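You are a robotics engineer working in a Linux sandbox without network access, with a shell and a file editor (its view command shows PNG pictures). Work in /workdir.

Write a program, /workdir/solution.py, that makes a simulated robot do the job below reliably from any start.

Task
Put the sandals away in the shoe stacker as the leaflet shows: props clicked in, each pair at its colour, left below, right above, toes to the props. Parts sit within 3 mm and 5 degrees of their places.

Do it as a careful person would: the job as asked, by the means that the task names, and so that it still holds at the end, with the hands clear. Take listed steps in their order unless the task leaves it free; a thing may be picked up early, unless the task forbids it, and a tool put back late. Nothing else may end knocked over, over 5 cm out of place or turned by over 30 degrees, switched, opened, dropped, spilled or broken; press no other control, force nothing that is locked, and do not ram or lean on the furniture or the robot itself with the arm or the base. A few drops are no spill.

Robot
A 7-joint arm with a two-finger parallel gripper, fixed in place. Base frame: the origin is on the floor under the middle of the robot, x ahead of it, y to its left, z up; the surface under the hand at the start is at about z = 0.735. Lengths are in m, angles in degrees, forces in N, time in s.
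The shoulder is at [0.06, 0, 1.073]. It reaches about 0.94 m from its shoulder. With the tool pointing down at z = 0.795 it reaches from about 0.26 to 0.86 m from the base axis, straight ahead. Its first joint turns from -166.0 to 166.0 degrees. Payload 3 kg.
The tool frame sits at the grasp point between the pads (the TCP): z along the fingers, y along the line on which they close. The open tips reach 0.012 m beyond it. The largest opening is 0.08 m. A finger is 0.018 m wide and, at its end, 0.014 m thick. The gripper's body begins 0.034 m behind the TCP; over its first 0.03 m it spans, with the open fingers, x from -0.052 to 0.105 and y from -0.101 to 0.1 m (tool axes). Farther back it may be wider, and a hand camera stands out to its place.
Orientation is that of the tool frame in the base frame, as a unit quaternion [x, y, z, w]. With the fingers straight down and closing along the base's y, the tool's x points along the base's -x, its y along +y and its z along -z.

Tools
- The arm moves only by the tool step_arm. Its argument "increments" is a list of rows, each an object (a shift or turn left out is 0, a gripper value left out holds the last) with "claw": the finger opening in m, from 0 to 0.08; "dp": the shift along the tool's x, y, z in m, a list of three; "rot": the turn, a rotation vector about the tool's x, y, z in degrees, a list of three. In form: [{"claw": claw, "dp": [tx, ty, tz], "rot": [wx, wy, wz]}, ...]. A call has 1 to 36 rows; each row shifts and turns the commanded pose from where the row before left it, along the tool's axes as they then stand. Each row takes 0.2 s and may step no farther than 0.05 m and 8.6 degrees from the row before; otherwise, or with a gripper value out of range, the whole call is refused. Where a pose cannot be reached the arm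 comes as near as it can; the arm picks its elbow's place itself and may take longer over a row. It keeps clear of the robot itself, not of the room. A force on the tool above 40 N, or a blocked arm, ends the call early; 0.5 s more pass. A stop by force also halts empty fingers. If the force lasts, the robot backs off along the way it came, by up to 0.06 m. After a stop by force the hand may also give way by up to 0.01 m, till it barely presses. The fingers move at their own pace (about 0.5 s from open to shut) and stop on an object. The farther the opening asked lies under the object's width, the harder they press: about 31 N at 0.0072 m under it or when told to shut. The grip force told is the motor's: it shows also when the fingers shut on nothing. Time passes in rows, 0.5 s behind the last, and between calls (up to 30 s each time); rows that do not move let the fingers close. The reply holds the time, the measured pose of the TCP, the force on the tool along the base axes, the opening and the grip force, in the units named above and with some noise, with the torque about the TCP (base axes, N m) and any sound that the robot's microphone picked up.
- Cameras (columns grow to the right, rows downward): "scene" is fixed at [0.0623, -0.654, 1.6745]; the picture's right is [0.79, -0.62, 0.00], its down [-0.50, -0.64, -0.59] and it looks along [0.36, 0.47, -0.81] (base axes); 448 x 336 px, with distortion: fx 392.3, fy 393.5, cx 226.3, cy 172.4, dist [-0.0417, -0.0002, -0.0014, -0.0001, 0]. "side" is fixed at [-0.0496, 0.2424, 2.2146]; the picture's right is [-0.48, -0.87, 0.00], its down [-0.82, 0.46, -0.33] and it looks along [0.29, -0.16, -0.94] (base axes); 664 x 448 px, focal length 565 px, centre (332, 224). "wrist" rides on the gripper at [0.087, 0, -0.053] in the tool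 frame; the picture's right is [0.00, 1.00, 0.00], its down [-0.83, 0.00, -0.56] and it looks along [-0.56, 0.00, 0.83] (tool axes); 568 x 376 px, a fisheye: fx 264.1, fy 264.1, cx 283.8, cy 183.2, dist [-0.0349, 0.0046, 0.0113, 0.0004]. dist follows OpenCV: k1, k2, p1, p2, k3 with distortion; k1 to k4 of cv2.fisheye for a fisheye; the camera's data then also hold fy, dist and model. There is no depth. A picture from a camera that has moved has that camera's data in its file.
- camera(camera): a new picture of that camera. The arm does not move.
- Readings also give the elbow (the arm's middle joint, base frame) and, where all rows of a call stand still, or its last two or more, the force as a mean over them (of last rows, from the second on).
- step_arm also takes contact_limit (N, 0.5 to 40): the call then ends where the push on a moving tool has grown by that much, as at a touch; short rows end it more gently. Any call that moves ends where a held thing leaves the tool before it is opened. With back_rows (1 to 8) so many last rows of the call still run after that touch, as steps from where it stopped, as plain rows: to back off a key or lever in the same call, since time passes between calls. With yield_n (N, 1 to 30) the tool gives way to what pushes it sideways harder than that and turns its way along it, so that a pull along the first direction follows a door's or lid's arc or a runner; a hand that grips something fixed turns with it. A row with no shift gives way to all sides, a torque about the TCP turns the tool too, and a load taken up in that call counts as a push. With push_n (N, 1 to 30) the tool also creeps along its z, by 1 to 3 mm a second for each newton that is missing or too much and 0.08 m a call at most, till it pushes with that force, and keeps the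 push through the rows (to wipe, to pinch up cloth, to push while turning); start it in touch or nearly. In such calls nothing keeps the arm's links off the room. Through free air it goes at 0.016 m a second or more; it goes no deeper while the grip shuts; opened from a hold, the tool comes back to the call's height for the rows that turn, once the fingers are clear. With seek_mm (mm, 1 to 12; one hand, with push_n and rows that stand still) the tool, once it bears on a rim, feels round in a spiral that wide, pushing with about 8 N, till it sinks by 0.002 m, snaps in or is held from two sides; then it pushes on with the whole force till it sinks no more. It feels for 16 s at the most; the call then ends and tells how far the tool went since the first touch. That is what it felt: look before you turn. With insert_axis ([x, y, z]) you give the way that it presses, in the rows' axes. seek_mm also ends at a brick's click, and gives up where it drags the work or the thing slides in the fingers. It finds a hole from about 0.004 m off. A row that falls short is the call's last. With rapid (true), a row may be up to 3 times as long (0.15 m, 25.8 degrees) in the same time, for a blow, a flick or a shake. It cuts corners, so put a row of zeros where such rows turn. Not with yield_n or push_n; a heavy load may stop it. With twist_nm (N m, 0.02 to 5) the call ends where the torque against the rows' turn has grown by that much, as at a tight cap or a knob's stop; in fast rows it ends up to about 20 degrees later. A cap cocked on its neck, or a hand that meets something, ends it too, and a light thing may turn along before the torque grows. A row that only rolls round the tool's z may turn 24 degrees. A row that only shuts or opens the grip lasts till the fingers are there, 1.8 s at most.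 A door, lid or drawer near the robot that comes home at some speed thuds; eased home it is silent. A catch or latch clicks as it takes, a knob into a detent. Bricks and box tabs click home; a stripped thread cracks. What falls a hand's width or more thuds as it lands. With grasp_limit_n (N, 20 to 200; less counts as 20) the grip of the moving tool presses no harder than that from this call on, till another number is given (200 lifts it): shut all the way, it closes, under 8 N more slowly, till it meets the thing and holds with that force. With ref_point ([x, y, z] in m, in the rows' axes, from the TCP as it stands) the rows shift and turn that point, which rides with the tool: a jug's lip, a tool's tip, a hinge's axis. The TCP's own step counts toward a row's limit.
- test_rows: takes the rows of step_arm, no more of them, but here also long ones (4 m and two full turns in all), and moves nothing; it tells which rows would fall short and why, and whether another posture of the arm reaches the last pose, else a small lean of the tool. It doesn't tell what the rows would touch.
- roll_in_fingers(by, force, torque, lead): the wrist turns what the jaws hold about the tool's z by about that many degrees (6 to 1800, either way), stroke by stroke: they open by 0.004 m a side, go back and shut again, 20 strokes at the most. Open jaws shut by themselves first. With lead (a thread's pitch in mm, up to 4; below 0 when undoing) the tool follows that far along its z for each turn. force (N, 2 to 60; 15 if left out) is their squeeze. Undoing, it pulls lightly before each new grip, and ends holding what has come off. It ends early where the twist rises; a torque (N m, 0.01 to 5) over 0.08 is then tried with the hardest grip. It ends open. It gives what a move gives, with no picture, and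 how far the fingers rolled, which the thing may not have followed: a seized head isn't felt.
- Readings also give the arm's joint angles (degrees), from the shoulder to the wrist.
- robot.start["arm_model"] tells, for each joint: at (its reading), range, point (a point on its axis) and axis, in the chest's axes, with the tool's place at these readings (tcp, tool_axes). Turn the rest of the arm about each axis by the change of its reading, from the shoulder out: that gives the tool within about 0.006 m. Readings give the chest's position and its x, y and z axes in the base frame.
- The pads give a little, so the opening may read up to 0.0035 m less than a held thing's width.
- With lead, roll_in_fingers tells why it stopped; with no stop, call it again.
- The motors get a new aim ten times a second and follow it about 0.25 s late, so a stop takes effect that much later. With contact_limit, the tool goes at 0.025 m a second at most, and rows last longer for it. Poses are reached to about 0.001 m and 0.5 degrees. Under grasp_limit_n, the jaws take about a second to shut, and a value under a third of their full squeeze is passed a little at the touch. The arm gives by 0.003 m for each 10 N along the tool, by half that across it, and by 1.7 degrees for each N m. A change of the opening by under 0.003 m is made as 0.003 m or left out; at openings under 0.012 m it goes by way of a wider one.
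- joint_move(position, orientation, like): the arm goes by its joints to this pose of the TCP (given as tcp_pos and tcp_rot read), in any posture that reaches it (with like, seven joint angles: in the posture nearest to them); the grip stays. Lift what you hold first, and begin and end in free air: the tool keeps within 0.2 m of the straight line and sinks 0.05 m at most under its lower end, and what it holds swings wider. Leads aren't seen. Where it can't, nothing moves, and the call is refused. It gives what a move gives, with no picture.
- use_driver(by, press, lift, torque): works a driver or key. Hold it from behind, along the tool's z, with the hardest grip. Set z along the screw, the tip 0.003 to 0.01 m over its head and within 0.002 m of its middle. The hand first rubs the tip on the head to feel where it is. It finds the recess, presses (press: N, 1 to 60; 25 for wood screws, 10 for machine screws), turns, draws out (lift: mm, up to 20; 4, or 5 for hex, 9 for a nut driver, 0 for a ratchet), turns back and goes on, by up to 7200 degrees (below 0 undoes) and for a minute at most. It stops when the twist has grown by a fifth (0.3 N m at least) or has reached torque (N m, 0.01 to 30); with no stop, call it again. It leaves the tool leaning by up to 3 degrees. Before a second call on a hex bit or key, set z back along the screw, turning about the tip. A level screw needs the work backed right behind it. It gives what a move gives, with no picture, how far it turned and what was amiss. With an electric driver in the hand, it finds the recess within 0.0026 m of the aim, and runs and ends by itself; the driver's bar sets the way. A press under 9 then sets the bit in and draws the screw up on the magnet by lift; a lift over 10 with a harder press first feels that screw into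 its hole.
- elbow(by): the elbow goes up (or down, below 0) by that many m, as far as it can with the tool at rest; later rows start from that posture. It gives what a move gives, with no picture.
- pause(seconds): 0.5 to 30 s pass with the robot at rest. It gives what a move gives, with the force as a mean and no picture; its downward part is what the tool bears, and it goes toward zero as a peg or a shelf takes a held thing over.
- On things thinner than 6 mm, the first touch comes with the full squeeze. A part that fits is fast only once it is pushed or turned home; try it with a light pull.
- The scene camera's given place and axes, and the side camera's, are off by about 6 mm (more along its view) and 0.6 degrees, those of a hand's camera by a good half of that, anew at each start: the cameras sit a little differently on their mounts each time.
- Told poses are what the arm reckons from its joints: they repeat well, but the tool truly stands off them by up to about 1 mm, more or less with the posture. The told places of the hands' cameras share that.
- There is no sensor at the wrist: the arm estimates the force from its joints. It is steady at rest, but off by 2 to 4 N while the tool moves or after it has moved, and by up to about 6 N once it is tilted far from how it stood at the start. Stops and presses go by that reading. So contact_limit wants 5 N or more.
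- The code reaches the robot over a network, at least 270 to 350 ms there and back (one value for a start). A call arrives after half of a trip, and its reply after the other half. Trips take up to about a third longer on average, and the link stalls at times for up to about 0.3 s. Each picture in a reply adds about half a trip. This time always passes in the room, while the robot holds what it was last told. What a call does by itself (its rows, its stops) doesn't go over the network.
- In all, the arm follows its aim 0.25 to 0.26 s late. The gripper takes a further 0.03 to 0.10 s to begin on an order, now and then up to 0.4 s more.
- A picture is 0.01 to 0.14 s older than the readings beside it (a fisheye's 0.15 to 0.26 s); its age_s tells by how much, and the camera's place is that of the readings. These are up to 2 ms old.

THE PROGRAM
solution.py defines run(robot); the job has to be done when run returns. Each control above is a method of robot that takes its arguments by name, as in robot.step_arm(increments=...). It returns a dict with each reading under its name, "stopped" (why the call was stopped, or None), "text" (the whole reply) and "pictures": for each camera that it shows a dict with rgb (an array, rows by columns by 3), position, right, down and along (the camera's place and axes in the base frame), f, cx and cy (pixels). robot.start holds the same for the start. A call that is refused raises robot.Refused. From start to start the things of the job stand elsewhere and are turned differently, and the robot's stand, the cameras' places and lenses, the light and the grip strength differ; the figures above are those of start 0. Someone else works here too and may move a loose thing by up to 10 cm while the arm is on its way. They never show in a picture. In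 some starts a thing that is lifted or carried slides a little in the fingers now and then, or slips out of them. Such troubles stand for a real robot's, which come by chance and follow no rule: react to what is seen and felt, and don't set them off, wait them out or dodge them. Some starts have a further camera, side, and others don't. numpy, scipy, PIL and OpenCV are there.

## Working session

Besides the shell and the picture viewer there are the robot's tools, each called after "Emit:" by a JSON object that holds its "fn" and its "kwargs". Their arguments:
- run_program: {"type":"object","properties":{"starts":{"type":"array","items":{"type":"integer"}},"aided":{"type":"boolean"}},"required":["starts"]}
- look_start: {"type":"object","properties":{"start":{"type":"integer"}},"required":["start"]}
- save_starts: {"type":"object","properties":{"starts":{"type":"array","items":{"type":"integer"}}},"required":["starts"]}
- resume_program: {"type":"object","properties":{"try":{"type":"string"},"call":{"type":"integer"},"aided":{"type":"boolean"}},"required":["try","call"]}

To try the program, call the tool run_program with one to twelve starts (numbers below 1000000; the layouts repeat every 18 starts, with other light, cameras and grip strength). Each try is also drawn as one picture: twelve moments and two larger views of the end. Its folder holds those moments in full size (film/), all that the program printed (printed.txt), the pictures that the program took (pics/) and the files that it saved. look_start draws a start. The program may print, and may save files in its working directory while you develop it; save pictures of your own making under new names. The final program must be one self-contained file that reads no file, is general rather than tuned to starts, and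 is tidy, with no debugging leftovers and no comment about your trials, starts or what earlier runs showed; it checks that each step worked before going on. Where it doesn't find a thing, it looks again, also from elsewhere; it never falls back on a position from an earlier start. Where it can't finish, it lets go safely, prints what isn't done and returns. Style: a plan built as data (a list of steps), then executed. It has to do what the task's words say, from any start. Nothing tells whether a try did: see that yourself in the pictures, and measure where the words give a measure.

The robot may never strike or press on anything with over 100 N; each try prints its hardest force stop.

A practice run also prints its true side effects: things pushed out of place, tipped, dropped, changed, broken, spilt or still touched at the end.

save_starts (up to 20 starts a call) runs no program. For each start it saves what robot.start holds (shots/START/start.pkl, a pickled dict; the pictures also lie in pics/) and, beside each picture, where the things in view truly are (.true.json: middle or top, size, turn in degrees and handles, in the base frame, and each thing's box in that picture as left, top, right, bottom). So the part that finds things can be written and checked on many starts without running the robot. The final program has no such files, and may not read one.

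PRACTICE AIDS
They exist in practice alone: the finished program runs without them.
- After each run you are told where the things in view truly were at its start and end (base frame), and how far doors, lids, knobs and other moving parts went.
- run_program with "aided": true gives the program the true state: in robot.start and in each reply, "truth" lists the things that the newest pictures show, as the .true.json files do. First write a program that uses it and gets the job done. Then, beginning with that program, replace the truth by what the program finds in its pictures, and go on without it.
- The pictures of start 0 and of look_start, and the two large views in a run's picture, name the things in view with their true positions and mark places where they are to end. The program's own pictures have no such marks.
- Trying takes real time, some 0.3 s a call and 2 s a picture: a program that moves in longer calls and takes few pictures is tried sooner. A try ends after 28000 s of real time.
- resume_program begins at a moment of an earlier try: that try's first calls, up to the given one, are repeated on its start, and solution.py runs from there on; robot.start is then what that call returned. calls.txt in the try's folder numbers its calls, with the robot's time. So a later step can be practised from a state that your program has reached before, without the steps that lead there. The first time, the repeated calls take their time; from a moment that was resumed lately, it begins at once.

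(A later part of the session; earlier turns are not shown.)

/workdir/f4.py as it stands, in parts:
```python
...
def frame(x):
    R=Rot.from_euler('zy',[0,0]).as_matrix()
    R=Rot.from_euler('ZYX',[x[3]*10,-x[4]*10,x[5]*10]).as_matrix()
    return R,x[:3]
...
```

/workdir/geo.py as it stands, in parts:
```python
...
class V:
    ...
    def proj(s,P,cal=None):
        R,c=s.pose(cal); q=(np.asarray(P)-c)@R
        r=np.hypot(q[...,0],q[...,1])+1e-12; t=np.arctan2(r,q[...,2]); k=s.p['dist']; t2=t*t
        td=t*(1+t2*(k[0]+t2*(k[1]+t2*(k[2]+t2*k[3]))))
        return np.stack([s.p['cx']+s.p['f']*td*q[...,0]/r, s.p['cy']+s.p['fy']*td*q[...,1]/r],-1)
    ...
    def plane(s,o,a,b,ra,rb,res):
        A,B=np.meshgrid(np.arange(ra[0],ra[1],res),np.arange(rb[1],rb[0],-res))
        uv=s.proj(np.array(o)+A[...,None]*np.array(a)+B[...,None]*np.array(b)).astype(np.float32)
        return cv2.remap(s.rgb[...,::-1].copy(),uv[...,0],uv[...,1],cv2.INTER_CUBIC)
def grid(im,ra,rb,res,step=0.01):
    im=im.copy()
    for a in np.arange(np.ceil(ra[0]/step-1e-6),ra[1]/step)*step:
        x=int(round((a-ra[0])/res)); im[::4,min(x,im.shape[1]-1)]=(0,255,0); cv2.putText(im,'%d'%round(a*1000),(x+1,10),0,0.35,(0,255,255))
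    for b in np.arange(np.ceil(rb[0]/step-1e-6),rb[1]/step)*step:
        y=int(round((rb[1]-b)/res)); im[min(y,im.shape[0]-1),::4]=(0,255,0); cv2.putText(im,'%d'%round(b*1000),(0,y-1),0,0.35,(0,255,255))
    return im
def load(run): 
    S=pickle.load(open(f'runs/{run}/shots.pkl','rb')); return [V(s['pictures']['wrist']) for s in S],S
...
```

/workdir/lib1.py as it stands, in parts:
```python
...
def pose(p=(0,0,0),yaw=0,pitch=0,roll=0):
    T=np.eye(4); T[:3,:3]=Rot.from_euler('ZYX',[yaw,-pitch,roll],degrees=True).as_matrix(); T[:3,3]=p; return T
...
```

View /workdir/v/a.png

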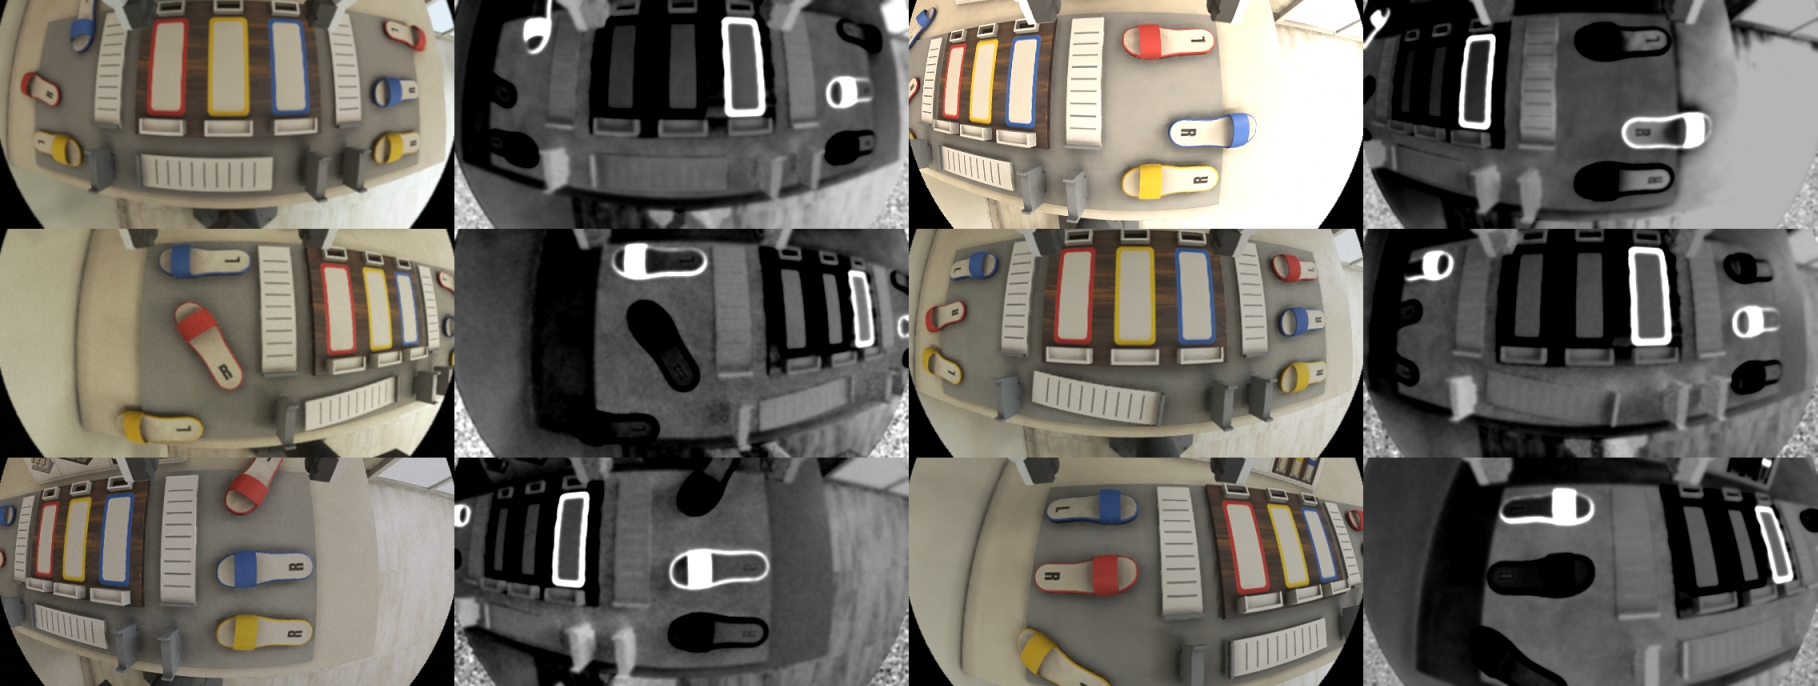

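```bash
cd /workdir && python3 - <<'E'
from geo import *
from lib1 import pose
np.set_printoptions(precision=2,suppress=True,linewidth=200)
def col(v,T,pts):
    P=np.array(pts)/1000@T[:3,:3].T+T[:3,3]; uv=v.proj(P); ok=(uv[:,0]>40)&(uv[:,0]<528)&(uv[:,1]>10)&(uv[:,1]<235)
    if ok.sum()<len(pts)/2: return None
    u=uv[ok].round().astype(int); return np.median(v.im[u[:,1],u[:,0]],0)
g=lambda xs,ys,zs:[(x,y,z) for x in xs for y in ys for z in zs]
for run in ('004_start0','005_start1','005_start15','005_start5','005_start7','005_start3','006_start8'):
    Vs,S=load(run); print(run)
    b=[t for s in S for t in s['truth'] if t['name']=='stacker base'][0]; B=pose((*b['centre'][:2],0.7575),b['yaw']+90)
    for i in (1,2,3,4,7):
        v=Vs[i]; o={}
        o['board']=col(v,B,g((-130,),np.arange(-400,400,20),(-14,))+g((-90,-50,0,50,90),(-170,170,-265,265),(-14,)))
        if o['board'] is None: continue
        o['bay']=col(v,B,g((-50,-20,20,50),(-100,0,100),(0,)))
        o['wood']=col(v,B,g((-50,-20,20,50),(-50,50),(0,)))
        for t in S[i]['truth']:
            T=pose((*t['centre'][:2],t['foot_top_z'][0]),t['yaw'])
            if t['name']=='deck prop': c=col(v,T,g((-20,0,20),(0,),(30,45,60))); k='prop'
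            elif 'sandal' in t['name']: c=col(v,T,g((32,38,44),(-8,0,8),(37,))); k=t['name'][0]; o['ins']=col(v,T,g((-25,-15,-5),(-8,0,8),(14,)))
            elif t['name']=='stacker deck': c=col(v,T,g((-10,10),(-68,-28,12,52),(9,))); k='deck'
            else: continue
            if c is not None: o[k]=c
        print('  ',i,o['board'].round(),' '.join('%s%s'%(k,(c/o['board']).round(2)) for k,c in sorted(o.items()) if c is not None and k!='board'))
E
```

```text
004_start0
   1 [83. 79. 68.] b[0.7  0.97 1.69] bay[1.78 1.75 1.78] deck[1.94 1.94 2.06] ins[1.86 1.85 1.91] prop[0.61 0.62 0.63] r[1.55 0.55 0.52] wood[0.71 0.56 0.5 ] y[1.99 1.8  0.72]
   2 [99. 94. 82.] bay[1.81 1.8  1.85] deck[1.95 1.96 2.07] prop[0.99 1.02 1.09] r[1.47 0.57 0.53] wood[0.78 0.65 0.63] y[1.8  1.53 0.5 ]
   3 [93. 90. 79.] b[0.68 0.95 1.65] bay[1.73 1.68 1.64] deck[1.95 1.93 2.01] ins[1.9  1.86 1.86] prop[1.21 1.24 1.33] wood[0.68 0.55 0.47] y[2.1  1.86 0.67]
005_start1
   1 [96. 91. 80.] bay[2.03 2.04 2.04] deck[2.07 2.1  2.19] prop[0.93 0.95 0.99] r[1.55 0.58 0.53] wood[0.86 0.76 0.72] y[1.89 1.63 0.54]
   2 [99. 94. 84.] b[0.71 0.99 1.68] bay[1.82 1.81 1.76] deck[1.99 2.01 2.07] ins[2.05 2.05 2.03] prop[1.13 1.18 1.26] wood[0.73 0.62 0.54] y[2.03 1.77 0.61]
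   3 [99. 93. 81.] b[0.68 0.96 1.67] bay[1.69 1.73 1.71] deck[1.95 2.   2.12] ins[1.82 1.87 1.96] prop[0.57 0.58 0.59] wood[0.7  0.62 0.54] y[1.96 1.77 0.66]
005_start15
   1 [133. 122. 109.] bay[1.92 2.07 2.07] deck[1.92 2.06 2.13] prop[0.88 0.91 0.96] r[1.57 0.63 0.59] wood[0.92 0.82 0.76] y[1.81 1.53 0.54]
   2 [135. 126. 114.] b[0.94 1.29 2.1 ] bay[1.85 1.81 1.75] deck[1.89 2.   2.04] ins[1.89 1.96 1.93] prop[1.21 1.25 1.34] wood[0.75 0.63 0.54] y[1.89 1.79 0.65]
   3 [138. 129. 115.] bay[1.8  1.78 1.73] deck[1.85 1.98 2.12] ins[1.85 1.97 1.95] prop[0.66 0.67 0.66] r[1.53 0.6  0.55] wood[0.76 0.62 0.56] y[1.85 1.82 0.73]
005_start5
   1 [108. 100.  87.] bay[1.86 1.94 1.98] deck[1.97 2.08 2.19] prop[0.94 1.   1.03] r[1.37 0.53 0.47] wood[0.81 0.73 0.7 ] y[1.55 1.32 0.38]
   2 [98. 94. 76.] b[0.71 0.97 1.76] bay[1.7  1.7  1.76] deck[1.9  1.93 2.16] ins[1.86 1.89 2.02] prop[1.21 1.24 1.42] wood[0.68 0.55 0.53] y[1.93 1.74 0.63]
   3 [106.  99.  82.] b[0.77 1.05 1.83] bay[1.71 1.76 1.83] deck[1.94 2.02 2.23] ins[1.88 1.94 2.07] prop[0.63 0.64 0.67] r[1.43 0.56 0.52] wood[0.69 0.58 0.55] y[1.98 1.83 0.77]
005_start7
   1 [85. 83. 75.] bay[1.99 1.98 2.02] deck[2.04 2.04 2.12] prop[1.1  1.11 1.18] r[1.6  0.59 0.52] wood[1.01 0.9  0.87] y[1.9  1.57 0.47]
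   2 [90. 85. 76.] b[0.7  1.02 1.78] bay[1.83 1.87 1.89] deck[1.98 2.05 2.14] ins[2.01 2.09 2.12] prop[1.29 1.41 1.55] wood[0.75 0.63 0.56] y[2.03 1.86 0.65]
   3 [98. 94. 85.] b[0.76 1.01 1.67] bay[1.77 1.77 1.79] deck[1.93 1.96 2.04] ins[1.9  1.93 1.97] prop[0.62 0.62 0.66] wood[0.73 0.63 0.54] y[1.93 1.73 0.69]
005_start3
   1 [90. 86. 78.] bay[1.98 1.97 2.01] deck[1.95 1.95 2.04] prop[0.85 0.87 0.9 ] r[1.55 0.58 0.51] wood[0.94 0.87 0.87] y[1.8  1.52 0.48]
   2 [80. 75. 66.] b[0.69 0.99 1.8 ] bay[1.93 1.91 1.99] deck[2.03 2.05 2.23] ins[2.02 2.03 2.16] prop[1.18 1.23 1.39] wood[0.73 0.63 0.6 ] y[1.99 1.77 0.63]
   3 [95. 90. 80.] b[0.73 0.98 1.68] bay[1.73 1.73 1.77] deck[1.9  1.92 2.06] ins[1.71 1.78 1.98] prop[0.54 0.56 0.58] wood[0.71 0.58 0.52] y[1.85 1.66 0.66]
006_start8
   1 [93. 93. 87.] b[0.68 0.95 1.61] bay[1.86 1.83 1.77] deck[1.91 1.89 1.91] ins[1.95 1.93 1.9 ] prop[1.06 1.09 1.16] wood[0.72 0.61 0.52] y[2.11 1.88 0.69]
   2 [100.  99.  93.] b[0.67 0.92 1.55] bay[1.71 1.68 1.63] deck[1.88 1.87 1.91] ins[1.53 1.58 1.74] prop[0.57 0.58 0.58] r[1.51 0.56 0.52] wood[0.68 0.57 0.49]
   3 [94. 92. 87.] bay[1.88 1.86 1.85] deck[1.93 1.93 1.98] prop[0.93 0.95 1.  ] r[1.44 0.54 0.51] wood[0.76 0.66 0.59] y[1.71 1.41 0.41]
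```

```bash
cd /workdir && mkdir -p src && cat > src/a_geometry.py <<'E'
"""Put the sandals away in the shoe stacker, as its leaflet shows.

The parts are found by fitting their known shapes to pictures from the hand camera. Lengths are
in millimetres and angles in degrees; a pose is a 4x4 matrix in the robot's base frame.
"""
from collections import namedtuple
from itertools import product

import cv2
import numpy as np
from numpy.linalg import inv, norm
from scipy.interpolate import CubicSpline
from scipy.optimize import least_squares
from scipy.spatial.transform import Rotation


# ------------------------------------------------------------------------------------ geometry

def pose(x=0, y=0, z=0, yaw=0, pitch=0, roll=0):
    """A pose from its place and angles; a positive pitch raises its x axis."""
    T = np.eye(4)
    T[:3, :3] = Rotation.from_euler('ZYX', [yaw, -pitch, roll], degrees=True).as_matrix()
    T[:3, 3] = x, y, z
    return T


def nudge(step):
    """The pose, or poses, of a shift and a rotation vector (six numbers)."""
    step = np.asarray(step, float)
    T = np.tile(np.eye(4), step.shape[:-1] + (1, 1))
    T[..., :3, :3] = Rotation.from_rotvec(step[..., 3:], degrees=True).as_matrix()
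    T[..., :3, 3] = step[..., :3]
    return T


def offset(A, B):
    """The shift and rotation vector that lead from pose A to pose B, along A's axes."""
    D = inv(A) @ B
    return np.r_[D[:3, 3], Rotation.from_matrix(D[:3, :3]).as_rotvec(degrees=True)]


def apply(T, points):
    return points @ T[..., :3, :3].swapaxes(-1, -2) + T[..., None, :3, 3]


def raised(T, by):
    T = T.copy()
    T[2, 3] += by
    return T


def at_height(T, z):
    return raised(T, z - T[2, 3])


def wrap(angle):
    return (angle + 180) % 360 - 180


def heading(T):
    """The direction, seen from above, at right angles to the pose's y axis."""
    return np.degrees(np.arctan2(-T[0, 1], T[1, 1]))


def slant(axis):
    """The angle between a unit vector and the vertical."""
    return np.degrees(np.arccos(np.clip(axis[2], -1, 1)))


def lattice(xs, ys, zs):
    return np.array(list(product(xs, ys, zs)), float)


def boxes(*spans):
    """Boxes from spans (x0, x1, y0, y1, z0, z1), each as the map of the unit cube onto it."""
    spans = np.array(spans, float).reshape(-1, 3, 2)
    B = np.tile(np.eye(4), (len(spans), 1, 1))
    B[:, range(3), range(3)] = abs(spans[..., 1] - spans[..., 0]) / 2
    B[:, :3, 3] = spans.mean(2)
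    return B


def corners(solids):
    return apply(solids, lattice((-1, 1), (-1, 1), (-1, 1))).reshape(-1, 3)


def gap(A, B):
    """The clearance between two sets of boxes, at most 60; below zero where they overlap."""
    reach = [abs(S[:, :3, :3]).sum(2) for S in (A, B)]
    apart = A[:, None, :3, 3] - B[None, :, :3, 3]
    i, j = np.nonzero((abs(apart) - reach[0][:, None] - reach[1]).max(2) < 60)
    if not len(i):
        return 60.0
    a, b = A[i, :3, :3].swapaxes(1, 2), B[j, :3, :3].swapaxes(1, 2)
    axes = np.hstack([a, b, np.cross(a[:, :, None], b[:, None]).reshape(-1, 9, 3)])
    length = norm(axes, axis=2)
    spans = abs(axes @ np.hstack([a, b]).swapaxes(1, 2)).sum(2)
    clear = (abs(axes @ apart[i, j, :, None])[..., 0] - spans) / np.maximum(length, 1e-6)
    return min(60.0, np.where(length > 1e-3, clear, -np.inf).max(1).min())


def hidden(points, eye, solids):
    """Which of the points are hidden from the eye by the boxes."""
    into = inv(solids)
    inner = 1 - 0.3 / norm(solids[:, :3, :3], axis=1)[:, None]
    start = apply(into, points)
    way = apply(into, eye[None]) - start + 1e-9
    t0, t1 = (-inner - start) / way, (inner - start) / way
    enter, leave = np.minimum(t0, t1).max(2), np.maximum(t0, t1).min(2)
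    return ((leave > np.maximum(enter, 0)) & (enter < 1)).any(0)
E
python3 - <<'E'
from geo import *
from lib1 import pose
Vs,S=load('006_start8')
t=[t for t in S[6]['truth'] if t['name'].startswith('blue')]
print(t)
tiles=[]
for i in (5,6,10,12):
    t=min([t for t in S[i]['truth'] if t['name'].startswith('blue')],key=lambda t:np.linalg.norm(t['centre']-S[i]['T'][:3,3]))
    O=pose((*t['centre'][:2],t['foot_top_z'][0]+0.0145),t['yaw'])
    ra,rb,res=(-0.09,0.09),(-0.04,0.04),0.00022
    tiles.append(grid(Vs[i].plane(O[:3,3],O[:3,0],O[:3,1],ra,rb,res),ra,rb,res))
cv2.imwrite('v/a.png',np.vstack([np.hstack(tiles[:2]),np.hstack(tiles[2:])]))
E
```

```text
[{'name': 'blue beach sandal', 'centre': [0.256, 0.821, 0.763], 'size': [0.16, 0.059, 0.04], 'yaw': -43.0, 'tilt': 0, 'foot_top_z': [0.743, 0.783]}, {'name': 'blue beach sandal', 'centre': [0.703, 0.221, 0.763], 'size': [0.16, 0.059, 0.04], 'yaw': 117.0, 'tilt': 0, 'foot_top_z': [0.743, 0.783]}]
```

View /workdir/v/a.png

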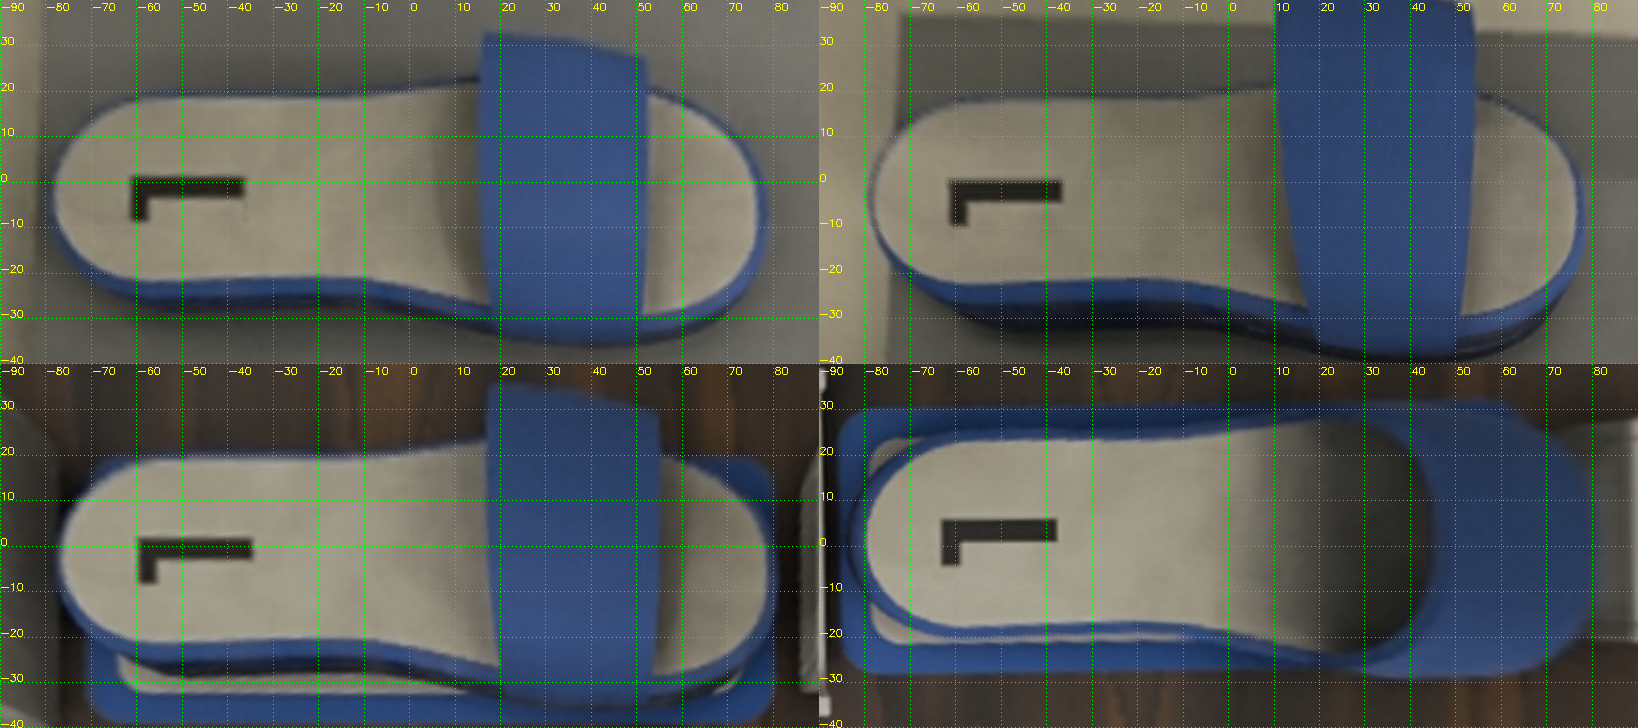

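```bash
cd /workdir && cat > src/b_shapes.py <<'E'


# -------------------------------------------------------------------------------------- shapes

RED, YELLOW, BLUE, VIVID, PALE, SLATE, DARK, LINE = range(8)
COLOURS = {'red': RED, 'yellow': YELLOW, 'blue': BLUE}

# edges: rows of a point, the edge's direction and the way to its paler side (zero if not known).
# patches: (points, tint, weight); a negative weight says that the points must not show the tint.
Shape = namedtuple('Shape', 'edges patches solids')


def line(*stops, paler=0, step=3.0, margin=1.5):
    """Edge rows along straight pieces; paler is 1 or -1 for the left or right side from above."""
    rows = []
    for a, b in zip(np.array(stops[:-1], float), np.array(stops[1:], float)):
        length = norm(b - a)
        way = (b - a) / length
        for s in np.linspace(margin, length - margin, max(2, round(length / step))):
            rows.append([*(a + s * way), *way, -paler * way[1], paler * way[0], 0])
    return np.array(rows)


def ring(x0, x1, y0, y1, z, **options):
    return line((x0, y0, z), (x1, y0, z), (x1, y1, z), (x0, y1, z), (x0, y0, z), **options)


def posts(xs, ys, z0, z1):
    return np.vstack([line((x, y, z0), (x, y, z1)) for x, y in product(xs, ys)])


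def curve(stops, count, closed=False, paler=0):
    """Edge rows along a smooth curve through the stops."""
    stops = np.array(stops + stops[:1] if closed else stops, float)
    along = np.r_[0, np.cumsum(norm(np.diff(stops, axis=0), axis=1))]
    spline = CubicSpline(along, stops, bc_type='periodic' if closed else 'natural')
    s = (np.arange(count) + 0.5) * along[-1] / count
    way = spline(s, 1) / norm(spline(s, 1), axis=1)[:, None]
    return np.hstack([spline(s), way, paler * np.cross([0, 0, 1], way)])


BAYS = (100, 0, -100)
SOCKET_X = 101.0


def base_shape():
    """Origin: the middle of the middle bay. x runs from the cradles to the sockets."""
    edges, solids = [], [(-117.5, 117.5, -155, 155, -14.5, -0.5)]
    for y in BAYS:
        edges += [ring(-82.6, 82.6, y - 32, y + 32, 0, step=6, margin=12),
                  ring(-75, 75, y - 24.8, y + 24.8, 0, paler=1, step=6, margin=9),
                  ring(88.6, 113.4, y - 24.4, y + 24.4, 12.3)[:],
                  ring(92.8, 109.2, y - 20.2, y + 20.2, 12.3, paler=-1),
                  line((-89, y + 33.9, 26.5), (-111.5, y + 33.9, 26.5), (-111.5, y - 33.9, 26.5),
                       (-89, y - 33.9, 26.5), step=4),
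                  line((-89, y - 30, 19.7), (-89, y + 30, 19.7), step=4)]
        solids += [(88.6, 92.8, y - 24.4, y + 24.4, 0, 12.3), (109.2, 113.4, y - 24.4, y + 24.4, 0, 12.3),
                   (-111.5, -89, y - 33.9, y + 33.9, 0, 19.7), (-111.5, -107.1, y - 33.9, y + 33.9, 0, 26.5)]
        for side in (-1, 1):
            solids += [(88.6, 113.4, y + side * 20.2, y + side * 24.4, 0, 12.3),
                       (-111.5, -89, y + side * 30.1, y + side * 33.9, 0, 26.5)]
    frames = np.vstack([lattice((-50, 0, 50), (-28.4, 28.4), (0,)), lattice((-79, 79), (0,), (0,))])
    patches = [(np.vstack([frames + (0, y, 0) for y in BAYS]), VIVID, 2),
               (lattice((-60, 0, 60), [y + d for y in BAYS for d in (-14, 14)], (0,)), PALE, 1),
               (lattice((-100, -30, 30, 100), (-145, -50, 50, 145), (0,)), DARK, 1),
               (lattice((-100,), [y + d for y in BAYS for d in (-25, 0, 25)], (20,)), PALE, 1)]
    return Shape(np.vstack(edges), patches, boxes(*solids))


def prop_shape():
    """Origin: the middle of the tenon's foot. The ears stand apart along y."""
    t, w, ear = 7.8, 34.8, 30.3
    edges = [ring(-t, t, -ear, ear, 65), ring(-t, t, ear, w, 75), ring(-t, t, -w, -ear, 75),
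             ring(-t, t, -20, 20, 0), posts((-t, t), (-w, w), 15, 75), posts((-t, t), (-ear, ear), 65, 75),
             posts((-t, t), (-20, 20), 0, 15)]
    for s in (-1, 1):
        edges.append(line((-t, s * 20, 15), (-t, s * w, 15), (t, s * w, 15), (t, s * 20, 15)))
    body = np.vstack([lattice((-4, 4), (-30, -10, 10, 30), (20, 40, 60)), lattice((0,), (-15, 15), (5,)),
                      lattice((0,), (-32.5, 32.5), (70,))])
    around = np.vstack([lattice((0,), (-43, 43), (20, 40, 60)), lattice((0,), (-15, 15), (80,)),
                        lattice((-17, 17), (-25, 0, 25), (20, 60))])
    solids = boxes((-t, t, -w, w, 15, 65), (-t, t, -20, 20, 0, 15), (-t, t, ear, w, 65, 75),
                   (-t, t, -w, -ear, 65, 75))
    return Shape(np.vstack(edges), [(body, SLATE, 2), (around, SLATE, -1)], solids)


def deck_shape():
    """Origin: the middle of the underside. x runs from the lip to the far end."""
    stripes = -78.5 + 20 * np.arange(9)
    edges = [line((-105, -29, 9), (111, -29, 9), (111, 29, 9), (-105, 29, 9), step=5),
             ring(-111, -105, -29, 29, 21, step=4), line((-105, 29, 9), (-105, -29, 9), paler=1, step=4)]
    for x in stripes:
        edges += [line((x - 1.5, -22, 9), (x - 1.5, 22, 9), paler=1, step=8, margin=3),
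                  line((x + 1.5, -22, 9), (x + 1.5, 22, 9), paler=-1, step=8, margin=3)]
    patches = [(lattice((-88, -48, -8, 32, 72, 104), (-23, 23), (9,)), PALE, 2),
               (lattice(stripes, (-12, 12), (9,)), LINE, 1),
               (lattice((-108,), (-20, 0, 20), (21,)), PALE, -1),
               (np.vstack([lattice((-80, -25, 25, 80), (-39, 39), (9,)), lattice((120,), (-15, 15), (9,))]), PALE, -1)]
    return Shape(np.vstack(edges), patches, boxes((-111, 111, -29, 29, 0, 9), (-111, -105, -29, 29, 9, 21)))


INSOLE = [(-77.5, 2.8), (-74, -8), (-66, -15), (-55, -17.6), (-35, -17.3), (-15, -17.3), (0, -19.5),
          (18, -24.5), (35, -27), (52, -26), (66, -21.5), (74, -13), (77.3, -2), (73, 9), (64, 18),
          (52, 23.5), (35, 27), (15, 26.5), (0, 24.8), (-15, 23.3), (-35, 23.2), (-55, 23), (-66, 20.5),
          (-74, 13.5)]


def sandal_shape(tint, side):
    """Origin: the middle of the sole's underside. x runs to the toe; side is 1 for a left one."""
    z = 14.5
    outline = curve([(x, side * y, z) for x, y in INSOLE], 110, closed=True, paler=side)
    edges = [outline[(outline[:, 0] < 16) | (outline[:, 0] > 57)]]
    for x, top, paler in ((19, 40, 1), (54, 35, -1)):
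        edges.append(curve([(x, -20, top - 8), (x, 0, top), (x, 20, top - 8)], 10))
    rim = outline[::6, :3] - 1.5 * outline[::6, 6:] - (0, 0, 1)
    patches = [(np.vstack([lattice((25, 37, 49), (-7, 7), (36,)), lattice((25, 37, 49), (-22, 22), (27,))]), tint, 2),
               (lattice((-69, -28, -12, 2, 66), (-8, 10), (z,)) * (1, side, 1), PALE, 1),
               (rim, tint, 1), (lattice((-58, -49, -40), (2.5 * side + 3,), (z,)), LINE, 0.5)]
    solids = boxes((-80, 5, -20 * side, 25.5 * side, 0, z - 0.5), (5, 66, -29.5, 29.5, 0, z - 0.5),
                   (66, 80, -22 * side, 18 * side, 0, z - 0.5), (19, 55, -27, 27, z, 31), (19, 55, -14, 14, 31, 39))
    return Shape(np.vstack(edges), patches, solids)


BASE, PROP, DECK = base_shape(), prop_shape(), deck_shape()
E
cat > src/c_vision.py <<'E'


# -------------------------------------------------------------------------------------- vision

def ramp(value, low, high):
    return np.clip((value - low) / (high - low), 0, 1)


def sample(image, pixels, mode=cv2.INTER_LINEAR):
    """The image's values at an array of (column, row) places with two leading axes."""
    return cv2.remap(image, pixels.astype(np.float32), None, mode)


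class View:
    """A picture from the hand camera, with the lens and the place that it was taken from."""

    def __init__(self, picture, fingers, mount):
        self.told = np.eye(4)
        axes = np.array([picture['right'], picture['down'], picture['along']]).T
        self.told[:3, :3] = Rotation.from_matrix(axes).as_matrix()
        self.told[:3, 3] = np.array(picture['position']) * 1000
        self.camera = self.told @ mount
        self.focal = np.array([picture['f'], picture['fy']])
        self.centre = np.array([picture['cx'], picture['cy']])
        self.bend = np.r_[picture['dist'][::-1], 1]
        self.rgb = cv2.GaussianBlur(picture['rgb'].astype(np.float32), (0, 0), 0.7)
        r, g, b = self.rgb.transpose(2, 0, 1)
        self.layers = np.dstack([(r + g + b) / 3, 1.5 * (b - r), 1.5 * g - 0.75 * (r + b), self.rgb.min(2)])
        rows, columns = np.indices(r.shape)
        free = (np.hypot(columns - self.centre[0], rows - self.centre[1]) < 272).astype(np.uint8)
        free[:4] = free[-50:] = 0
        for solid in fingers:
            outline = self.project(apply(solid, lattice(*[(-1, 0, 1)] * 3)), self.told)
            cv2.fillConvexPoly(free, cv2.convexHull(outline.astype(np.int32)), 0)
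        self.free = cv2.erode(free, np.ones((9, 9))).astype(np.float32)
        self.tints = None

    def project(self, points, camera=None):
        camera = self.camera if camera is None else camera
        q = (points - camera[:3, 3]) @ camera[:3, :3]
        radius = np.hypot(q[..., 0], q[..., 1]) + 1e-9
        angle = np.minimum(np.arctan2(radius, q[..., 2]), 1.5)
        scale = angle * np.polyval(self.bend, angle * angle) / radius
        return self.centre + self.focal * q[..., :2] * scale[..., None]

    def sees(self, points, solids=()):
        seen = sample(self.free, self.project(points)[None])[0] > 0.5
        if len(solids) and seen.any():
            seen[seen] = ~hidden(points[seen], self.camera[:3, 3], solids)
        return seen

    def classify(self, grey):
        """Make a map for each tint, given the colour of the grey board in this picture."""
        rgb = (cv2.GaussianBlur(self.rgb, (0, 0), 0.8) + 3) / np.float32(grey + 3)
        r, g, b = rgb.transpose(2, 0, 1)
        light, low = rgb.mean(2), self.layers[..., 3]
        red = ramp(1 - np.maximum(g, b) / r, 0.25, 0.45) * ramp(r, 0.7, 1.0)
        yellow = ramp(1 - b / g, 0.2, 0.4) * ramp(g / r, 0.65, 0.75) * ramp(g, 0.7, 1.0)
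        blue = ramp(1 - r / b, 0.22, 0.42)
        vivid = np.maximum.reduce([red, yellow, blue])
        closed = cv2.morphologyEx(low, cv2.MORPH_CLOSE, np.ones((11, 11)))
        pale = ramp(cv2.morphologyEx(rgb.min(2), cv2.MORPH_CLOSE, np.ones((7, 7))), 1.15, 1.45) * (1 - vivid)
        cool = np.log(b / r)
        slate = np.maximum(ramp(cool, 0.03, 0.08), ramp(light, 0.8, 0.65) * ramp(cool, -0.05, 0))
        slate *= ramp(cool, 0.35, 0.25) * ramp(light, 1.7, 1.45)
        dark = ramp(light, 1.2, 0.95) * (1 - vivid)
        thin = cv2.dilate(ramp(1 - (low + 5) / (closed + 5), 0.08, 0.22), np.ones((3, 3))) * (1 - vivid)
        self.tints = [m * self.free for m in (red, yellow, blue, vivid, pale, slate, dark, thin)]

    def find_edges(self, edges, reach):
        """For each edge row: the way across it in the picture, how far off it shows, how clearly."""
        at, ahead, beside = self.project(edges[:, :3] + [[[0]], [[0.1]], [[0]]] * edges[:, 3:6]
                                         + [[[0]], [[0]], [[0.1]]] * edges[:, 6:])
        along = (ahead - at) / (norm(ahead - at, axis=1)[:, None] + 1e-9)
        across = along[:, ::-1] * (-1, 1)
        paler = np.sign(((beside - at) * across).sum(1))[:, None]
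        steps = np.arange(-reach - 1.5, reach + 1.6, 0.5)
        trace = at[:, None] + steps[:, None] * across[:, None]
        profile = sum(sample(self.layers, trace + k * along[:, None], cv2.INTER_CUBIC) for k in (-1.5, 0, 1.5)) / 3
        rise = profile[:, 4:] - profile[:, :-4]
        rise = np.where(paler == 0, norm(rise[..., :3], axis=2), paler * rise[..., 3])
        before, middle, after = rise[:, :-2], rise[:, 1:-1], rise[:, 2:]
        strength = ramp(middle / (profile[:, 3:-3, 0] + 30), 0.02, 0.15) * (middle >= before) * (middle > after)
        strength *= np.sqrt(ramp(middle / (middle.max(1, keepdims=True) + 1e-6), 0, 0.7))
        pick = np.arange(len(edges)), (strength / (1 + (steps[3:-3] / reach) ** 2)).argmax(1)
        bend = np.minimum(before[pick] - 2 * middle[pick] + after[pick], -1e-6)
        shift = steps[3:-3][pick[1]] + np.clip(0.25 * (before[pick] - after[pick]) / bend, -0.25, 0.25)
        return across, shift, strength[pick]


def placed(edges, T):
    return np.hstack([apply(T, edges[:, :3]), edges[:, 3:6] @ T[:3, :3].T, edges[:, 6:] @ T[:3, :3].T])


def fit(shape, guess, views, doubt, others=(), reaches=(8, 5, 3, 3, 2, 2)):
    """Draw a pose onto the shape's edges in the views.

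    doubt is how far the guess may be off along and about its own axes. Returns the pose, the
    share of the edges in sight that were found, and how many are in sight.
    """
    T, share, count = guess, 0.0, 0
    prior = 1 / np.square(doubt)
    tries = nudge(np.eye(6) * 0.01)
    for k, reach in enumerate(reaches):
        edges = placed(shape.edges, T)
        if k % 3 == 0:
            solids = np.array([*(T @ shape.solids), *others])
            sight = [(view, view.sees(edges[:, :3], solids)) for view in views]
        rows = []
        for view, seen in sight:
            if seen.any():
                across, shift, strength = view.find_edges(edges[seen], reach)
                moves = view.project(apply(T @ tries, shape.edges[seen, :3])) - view.project(edges[seen, :3])
                rows.append(np.c_[(moves * across).sum(2).T / 0.01, shift, strength])
        if not rows:
            return guess, 0.0, 0
        J, shift, strength = np.split(np.vstack(rows), [6, 7], axis=1)
        shift, strength, step = shift[:, 0], strength[:, 0], np.zeros(6)
        for scale in np.array([1, 0.5, 0.25]) * reach:
            weight = strength / (1 + ((shift - J @ step) / scale) ** 2) ** 2 / reach
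            step = np.linalg.solve(J.T * weight @ J + np.diag(prior),
                                   J.T * weight @ shift - prior * offset(guess, T))
        T, count = T @ nudge(step), len(shift)
        share = np.mean(ramp(strength, 0, 0.5) * ramp(abs(shift - J @ step), 1.6, 0.8))
    return T, share, count


def likeness(shape, poses, views):
    """For each pose and each patch of the shape, how well the pictures show its tint (0 to 1)."""
    marks = []
    for points, tint, weight in shape.patches:
        world = apply(poses, points)
        pixels = [view.project(world) for view in views]
        shown = sum(sample(view.tints[tint], p) for view, p in zip(views, pixels))
        seen = sum(sample(view.free, p) for view, p in zip(views, pixels))
        mean = (shown / np.maximum(seen, 1)).mean(1)
        marks.append(mean if weight > 0 else 1 - mean)
    return np.array(marks).T


def home_in(shape, guess, views, doubt):
    """Move a rough pose to where the shape's patches suit the pictures best."""
    weights = np.array([abs(weight) for _, _, weight in shape.patches])
    chance, mean, spread = np.random.default_rng(0), np.zeros(6), np.diag(np.square(doubt))
    for _ in range(8):
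        steps = chance.multivariate_normal(mean, spread, 200)
        marks = likeness(shape, guess @ nudge(steps), views) @ weights - 0.01 * np.square(steps / doubt).sum(1)
        best = steps[np.argsort(-marks)[:25]]
        mean, spread = best.mean(0), 0.7 * np.cov(best.T) + 0.3 * spread
    return guess @ nudge(mean)


class Survey:
    """Several views, flattened onto level grids, on which shapes are slid about to find them."""
    CELL = 4.0

    def __init__(self, views, frame, half):
        self.views, self.frame, self.levels = views, frame, {}
        xs, ys = (np.arange(-h, h + 1, self.CELL) for h in half)
        self.grid = lattice(xs, ys, (0,)).reshape(len(xs), len(ys), 3)

    def level(self, z):
        """Each tint's map at this height, as a mean over the views."""
        if z not in self.levels:
            world = apply(self.frame, self.grid + (0, 0, z))
            shown, seen = 0, 1e-3
            for view in self.views:
                pixels, ray = view.project(world), view.camera[:3, 3] - world
                weight = np.float32((200 * ray[..., 2]) ** 2 / np.square(ray).sum(2) ** 2)
                shown = shown + weight * np.array([sample(m, pixels) for m in view.tints])
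                seen = seen + weight * sample(view.free, pixels)
            self.levels[z] = np.pad(shown / seen, ((0, 0), (80, 80), (80, 80)))
        return self.levels[z]

    def candidates(self, shape, attitude, count, turns=48, span=360):
        """The likeliest poses of a shape that rests in this attitude, turned about the vertical."""
        rows, columns = self.grid.shape[:2]
        poses = [pose(yaw=yaw) @ attitude for yaw in np.arange(turns) * span / turns]
        marks = np.zeros((turns, rows, columns), np.float32)
        for mark, T in zip(marks, poses):
            for points, tint, weight in shape.patches:
                total = np.zeros_like(mark)
                for i, j, k in np.round(apply(T, points) / (self.CELL, self.CELL, 6)).astype(int):
                    total += self.level(6 * k)[tint, 80 + i:80 + i + rows, 80 + j:80 + j + columns]
                mark += total * (weight / len(points))
        found = []
        for _ in range(count):
            k, i, j = np.unravel_index(marks.argmax(), marks.shape)
            found.append((marks[k, i, j], self.frame @ pose(*self.grid[i, j]) @ poses[k]))
            near = np.arange(k - turns // 8, k + turns // 8 + 1) % turns
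            marks[near, max(i - 7, 0):i + 8, max(j - 7, 0):j + 8] = -9
        return found
E
cat > dev.py <<'E'
import pickle,time,sys,glob,os
src=''.join(open(f).read() for f in sorted(glob.glob('/workdir/src/*.py')))
exec(compile(src,'sol','exec'),globals())
np.set_printoptions(precision=2,suppress=True,linewidth=200)
FLIP=np.diag([-1.,1,-1,1])
def finger_boxes(w):
    h=w/2
    return boxes(*[b for s in (-1,1) for b in ((-10,10,s*(h-2),s*(h+15),-13,13),(-12,12,s*(h+4),s*(h+36),-36,-8))])
def tool_of(pic):
    C=np.eye(4); C[:3,:3]=Rotation.from_matrix(np.array([pic['right'],pic['down'],pic['along']]).T).as_matrix(); C[:3,3]=np.array(pic['position'])*1000
    M=np.eye(4); M[:3,:3]=Rotation.from_matrix(np.array([[0,1,0],[-0.829,0,-0.559],[-0.559,0,0.829]]).T).as_matrix(); M[:3,3]=87,0,-53
    return C@inv(M)
def load(run,mount=np.eye(4)):
    S=pickle.load(open(f'/workdir/runs/{run}/shots.pkl','rb')); Vs=[]
    for s in S:
        p=s['pictures']['wrist']; T=tool_of(p); v=View(p,T@finger_boxes(s.get('w',0.08)*1000),mount); v.tag=s.get('tag'); v.truth=s.get('truth'); v.tool=T; v.raw=p['rgb']; Vs.append(v)
    return Vs
def truth_pose(t):
    yaw=t['yaw']+(90 if 'sandal' not in t['name'] else 0)
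    z=757.5 if t['name']=='stacker base' else t['foot_top_z'][0]*1000
    return pose(t['centre'][0]*1000,t['centre'][1]*1000,z,yaw)
def draw(v,items,zoom=2,crop=None,others=()):
    im=cv2.resize(v.raw[...,::-1],None,fx=zoom,fy=zoom,interpolation=cv2.INTER_CUBIC); im=(im*(0.75+0.25*cv2.resize(v.free,None,fx=zoom,fy=zoom)[...,None])).astype(np.uint8); allp=[]
    sol=np.array([b for sh,T in items for b in T@sh.solids]+list(others))
    for sh,T in items:
        P=apply(T,sh.edges[:,:3]); uv=v.project(P[v.sees(P,sol)]); allp.append(uv)
        for a in (uv+0.5)*zoom-0.5: cv2.circle(im,tuple(np.round(a).astype(int)),1 if zoom>1 else 0,(0,255,0),-1)
    if crop:
        c=allp[0].mean(0) if len(allp[0]) else np.array([284,188]); o=np.clip((c-crop).astype(int),0,[568-2*crop[0],376-2*crop[1]])*zoom
        im=im[o[1]:o[1]+2*crop[1]*zoom,o[0]:o[0]+2*crop[0]*zoom]
    return im[::-1,::-1].copy()
def sheet(ims,n,out='/workdir/v/a.png'):
    ims=list(ims)
    while len(ims)%n: ims.append(ims[0]*0)
    cv2.imwrite(out,np.vstack([np.hstack(ims[i:i+n]) for i in range(0,len(ims),n)]))
def calibrate_dev(Vs,B,use=None):
    marks=lattice((-100,0,100),(-130,0,130),(0,)); obs=[]
    for v in (Vs if use is None else [Vs[i] for i in use]):
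        T,share,n=fit(BASE,B,[v],(8,8,5,1,1,2),reaches=(12,8,5,3,3,2,2))
        if share>0.6 and n>250: obs.append((v,v.project(apply(T,marks)),v.sees(apply(T,marks))))
    def res(x):
        P=apply(B@pose(*x[6:]),marks); M=nudge(x[:6])
        return np.concatenate([(v.project(P,v.told@M)-q)[ok].ravel() for v,q,ok in obs]+[x[:3]/4,x[3:6]/0.4,[(B[2,3]+x[8]-757.5)/0.3]])
    r=least_squares(res,np.zeros(10),loss='soft_l1',f_scale=0.5); x=r.x
    for v in Vs: v.camera=v.told@nudge(x[:6])
    return B@pose(*x[6:]),x,len(obs),np.median(abs(r.fun))
E
cat > t1.py <<'E'
from dev import *
for run in ('006_start8','005_start1','005_start15','005_start5','005_start7','005_start3','004_start0'):
    Vs=load(run); b=[t for v in Vs for t in v.truth if t['name']=='stacker base'][0]; B=truth_pose(b); t0=time.time()
    use=range(len(Vs)) if run[:3]=='006' else range(8)
    B2,x,n,r=calibrate_dev(Vs,B,use); print(run,x,n,r,time.time()-t0)
    if run=='006_start8': sheet([draw(Vs[i],[(BASE,B2)],2)[100:,150:-150] for i in (2,9,10,12)],2)
E
python3 t1.py
```

```text
006_start8 [-2.55 -0.21  2.78 -0.42  0.41 -0.09  0.42 -0.37  0.33  0.38] 13 0.36738730913319273 0.882408618927002
005_start1 [ 2.58  2.11  1.4   0.07 -0.02  0.18 -2.28  0.79  0.01 -0.04] 6 0.12451518121093841 0.39940834045410156
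005_start15 [-0.53 -1.34  1.28 -0.11  0.11 -0.01 -1.49  0.71  0.04  0.01] 6 0.12249948028221525 0.3812425136566162
005_start5 [ 1.11 -4.72 -2.59 -0.33 -0.18  0.13 -1.02 -0.82  0.03 -0.02] 6 0.17064315791043327 0.3926858901977539
005_start7 [ 0.41 -0.22 -1.38 -0.41 -0.21 -0.   -1.56  1.04  0.03  0.07] 6 0.08963197437719828 0.38822317123413086
005_start3 [ 2.53 -0.98  0.65  0.21  0.08 -0.04 -1.66  0.87  0.01 -0.  ] 6 0.09512898717696316 0.3934364318847656
004_start0 [-1.28 -0.56 -1.05 -0.12 -0.05  0.15  0.53 -0.75  0.02 -0.  ] 5 0.10668335987955402 0.3508303165435791
```

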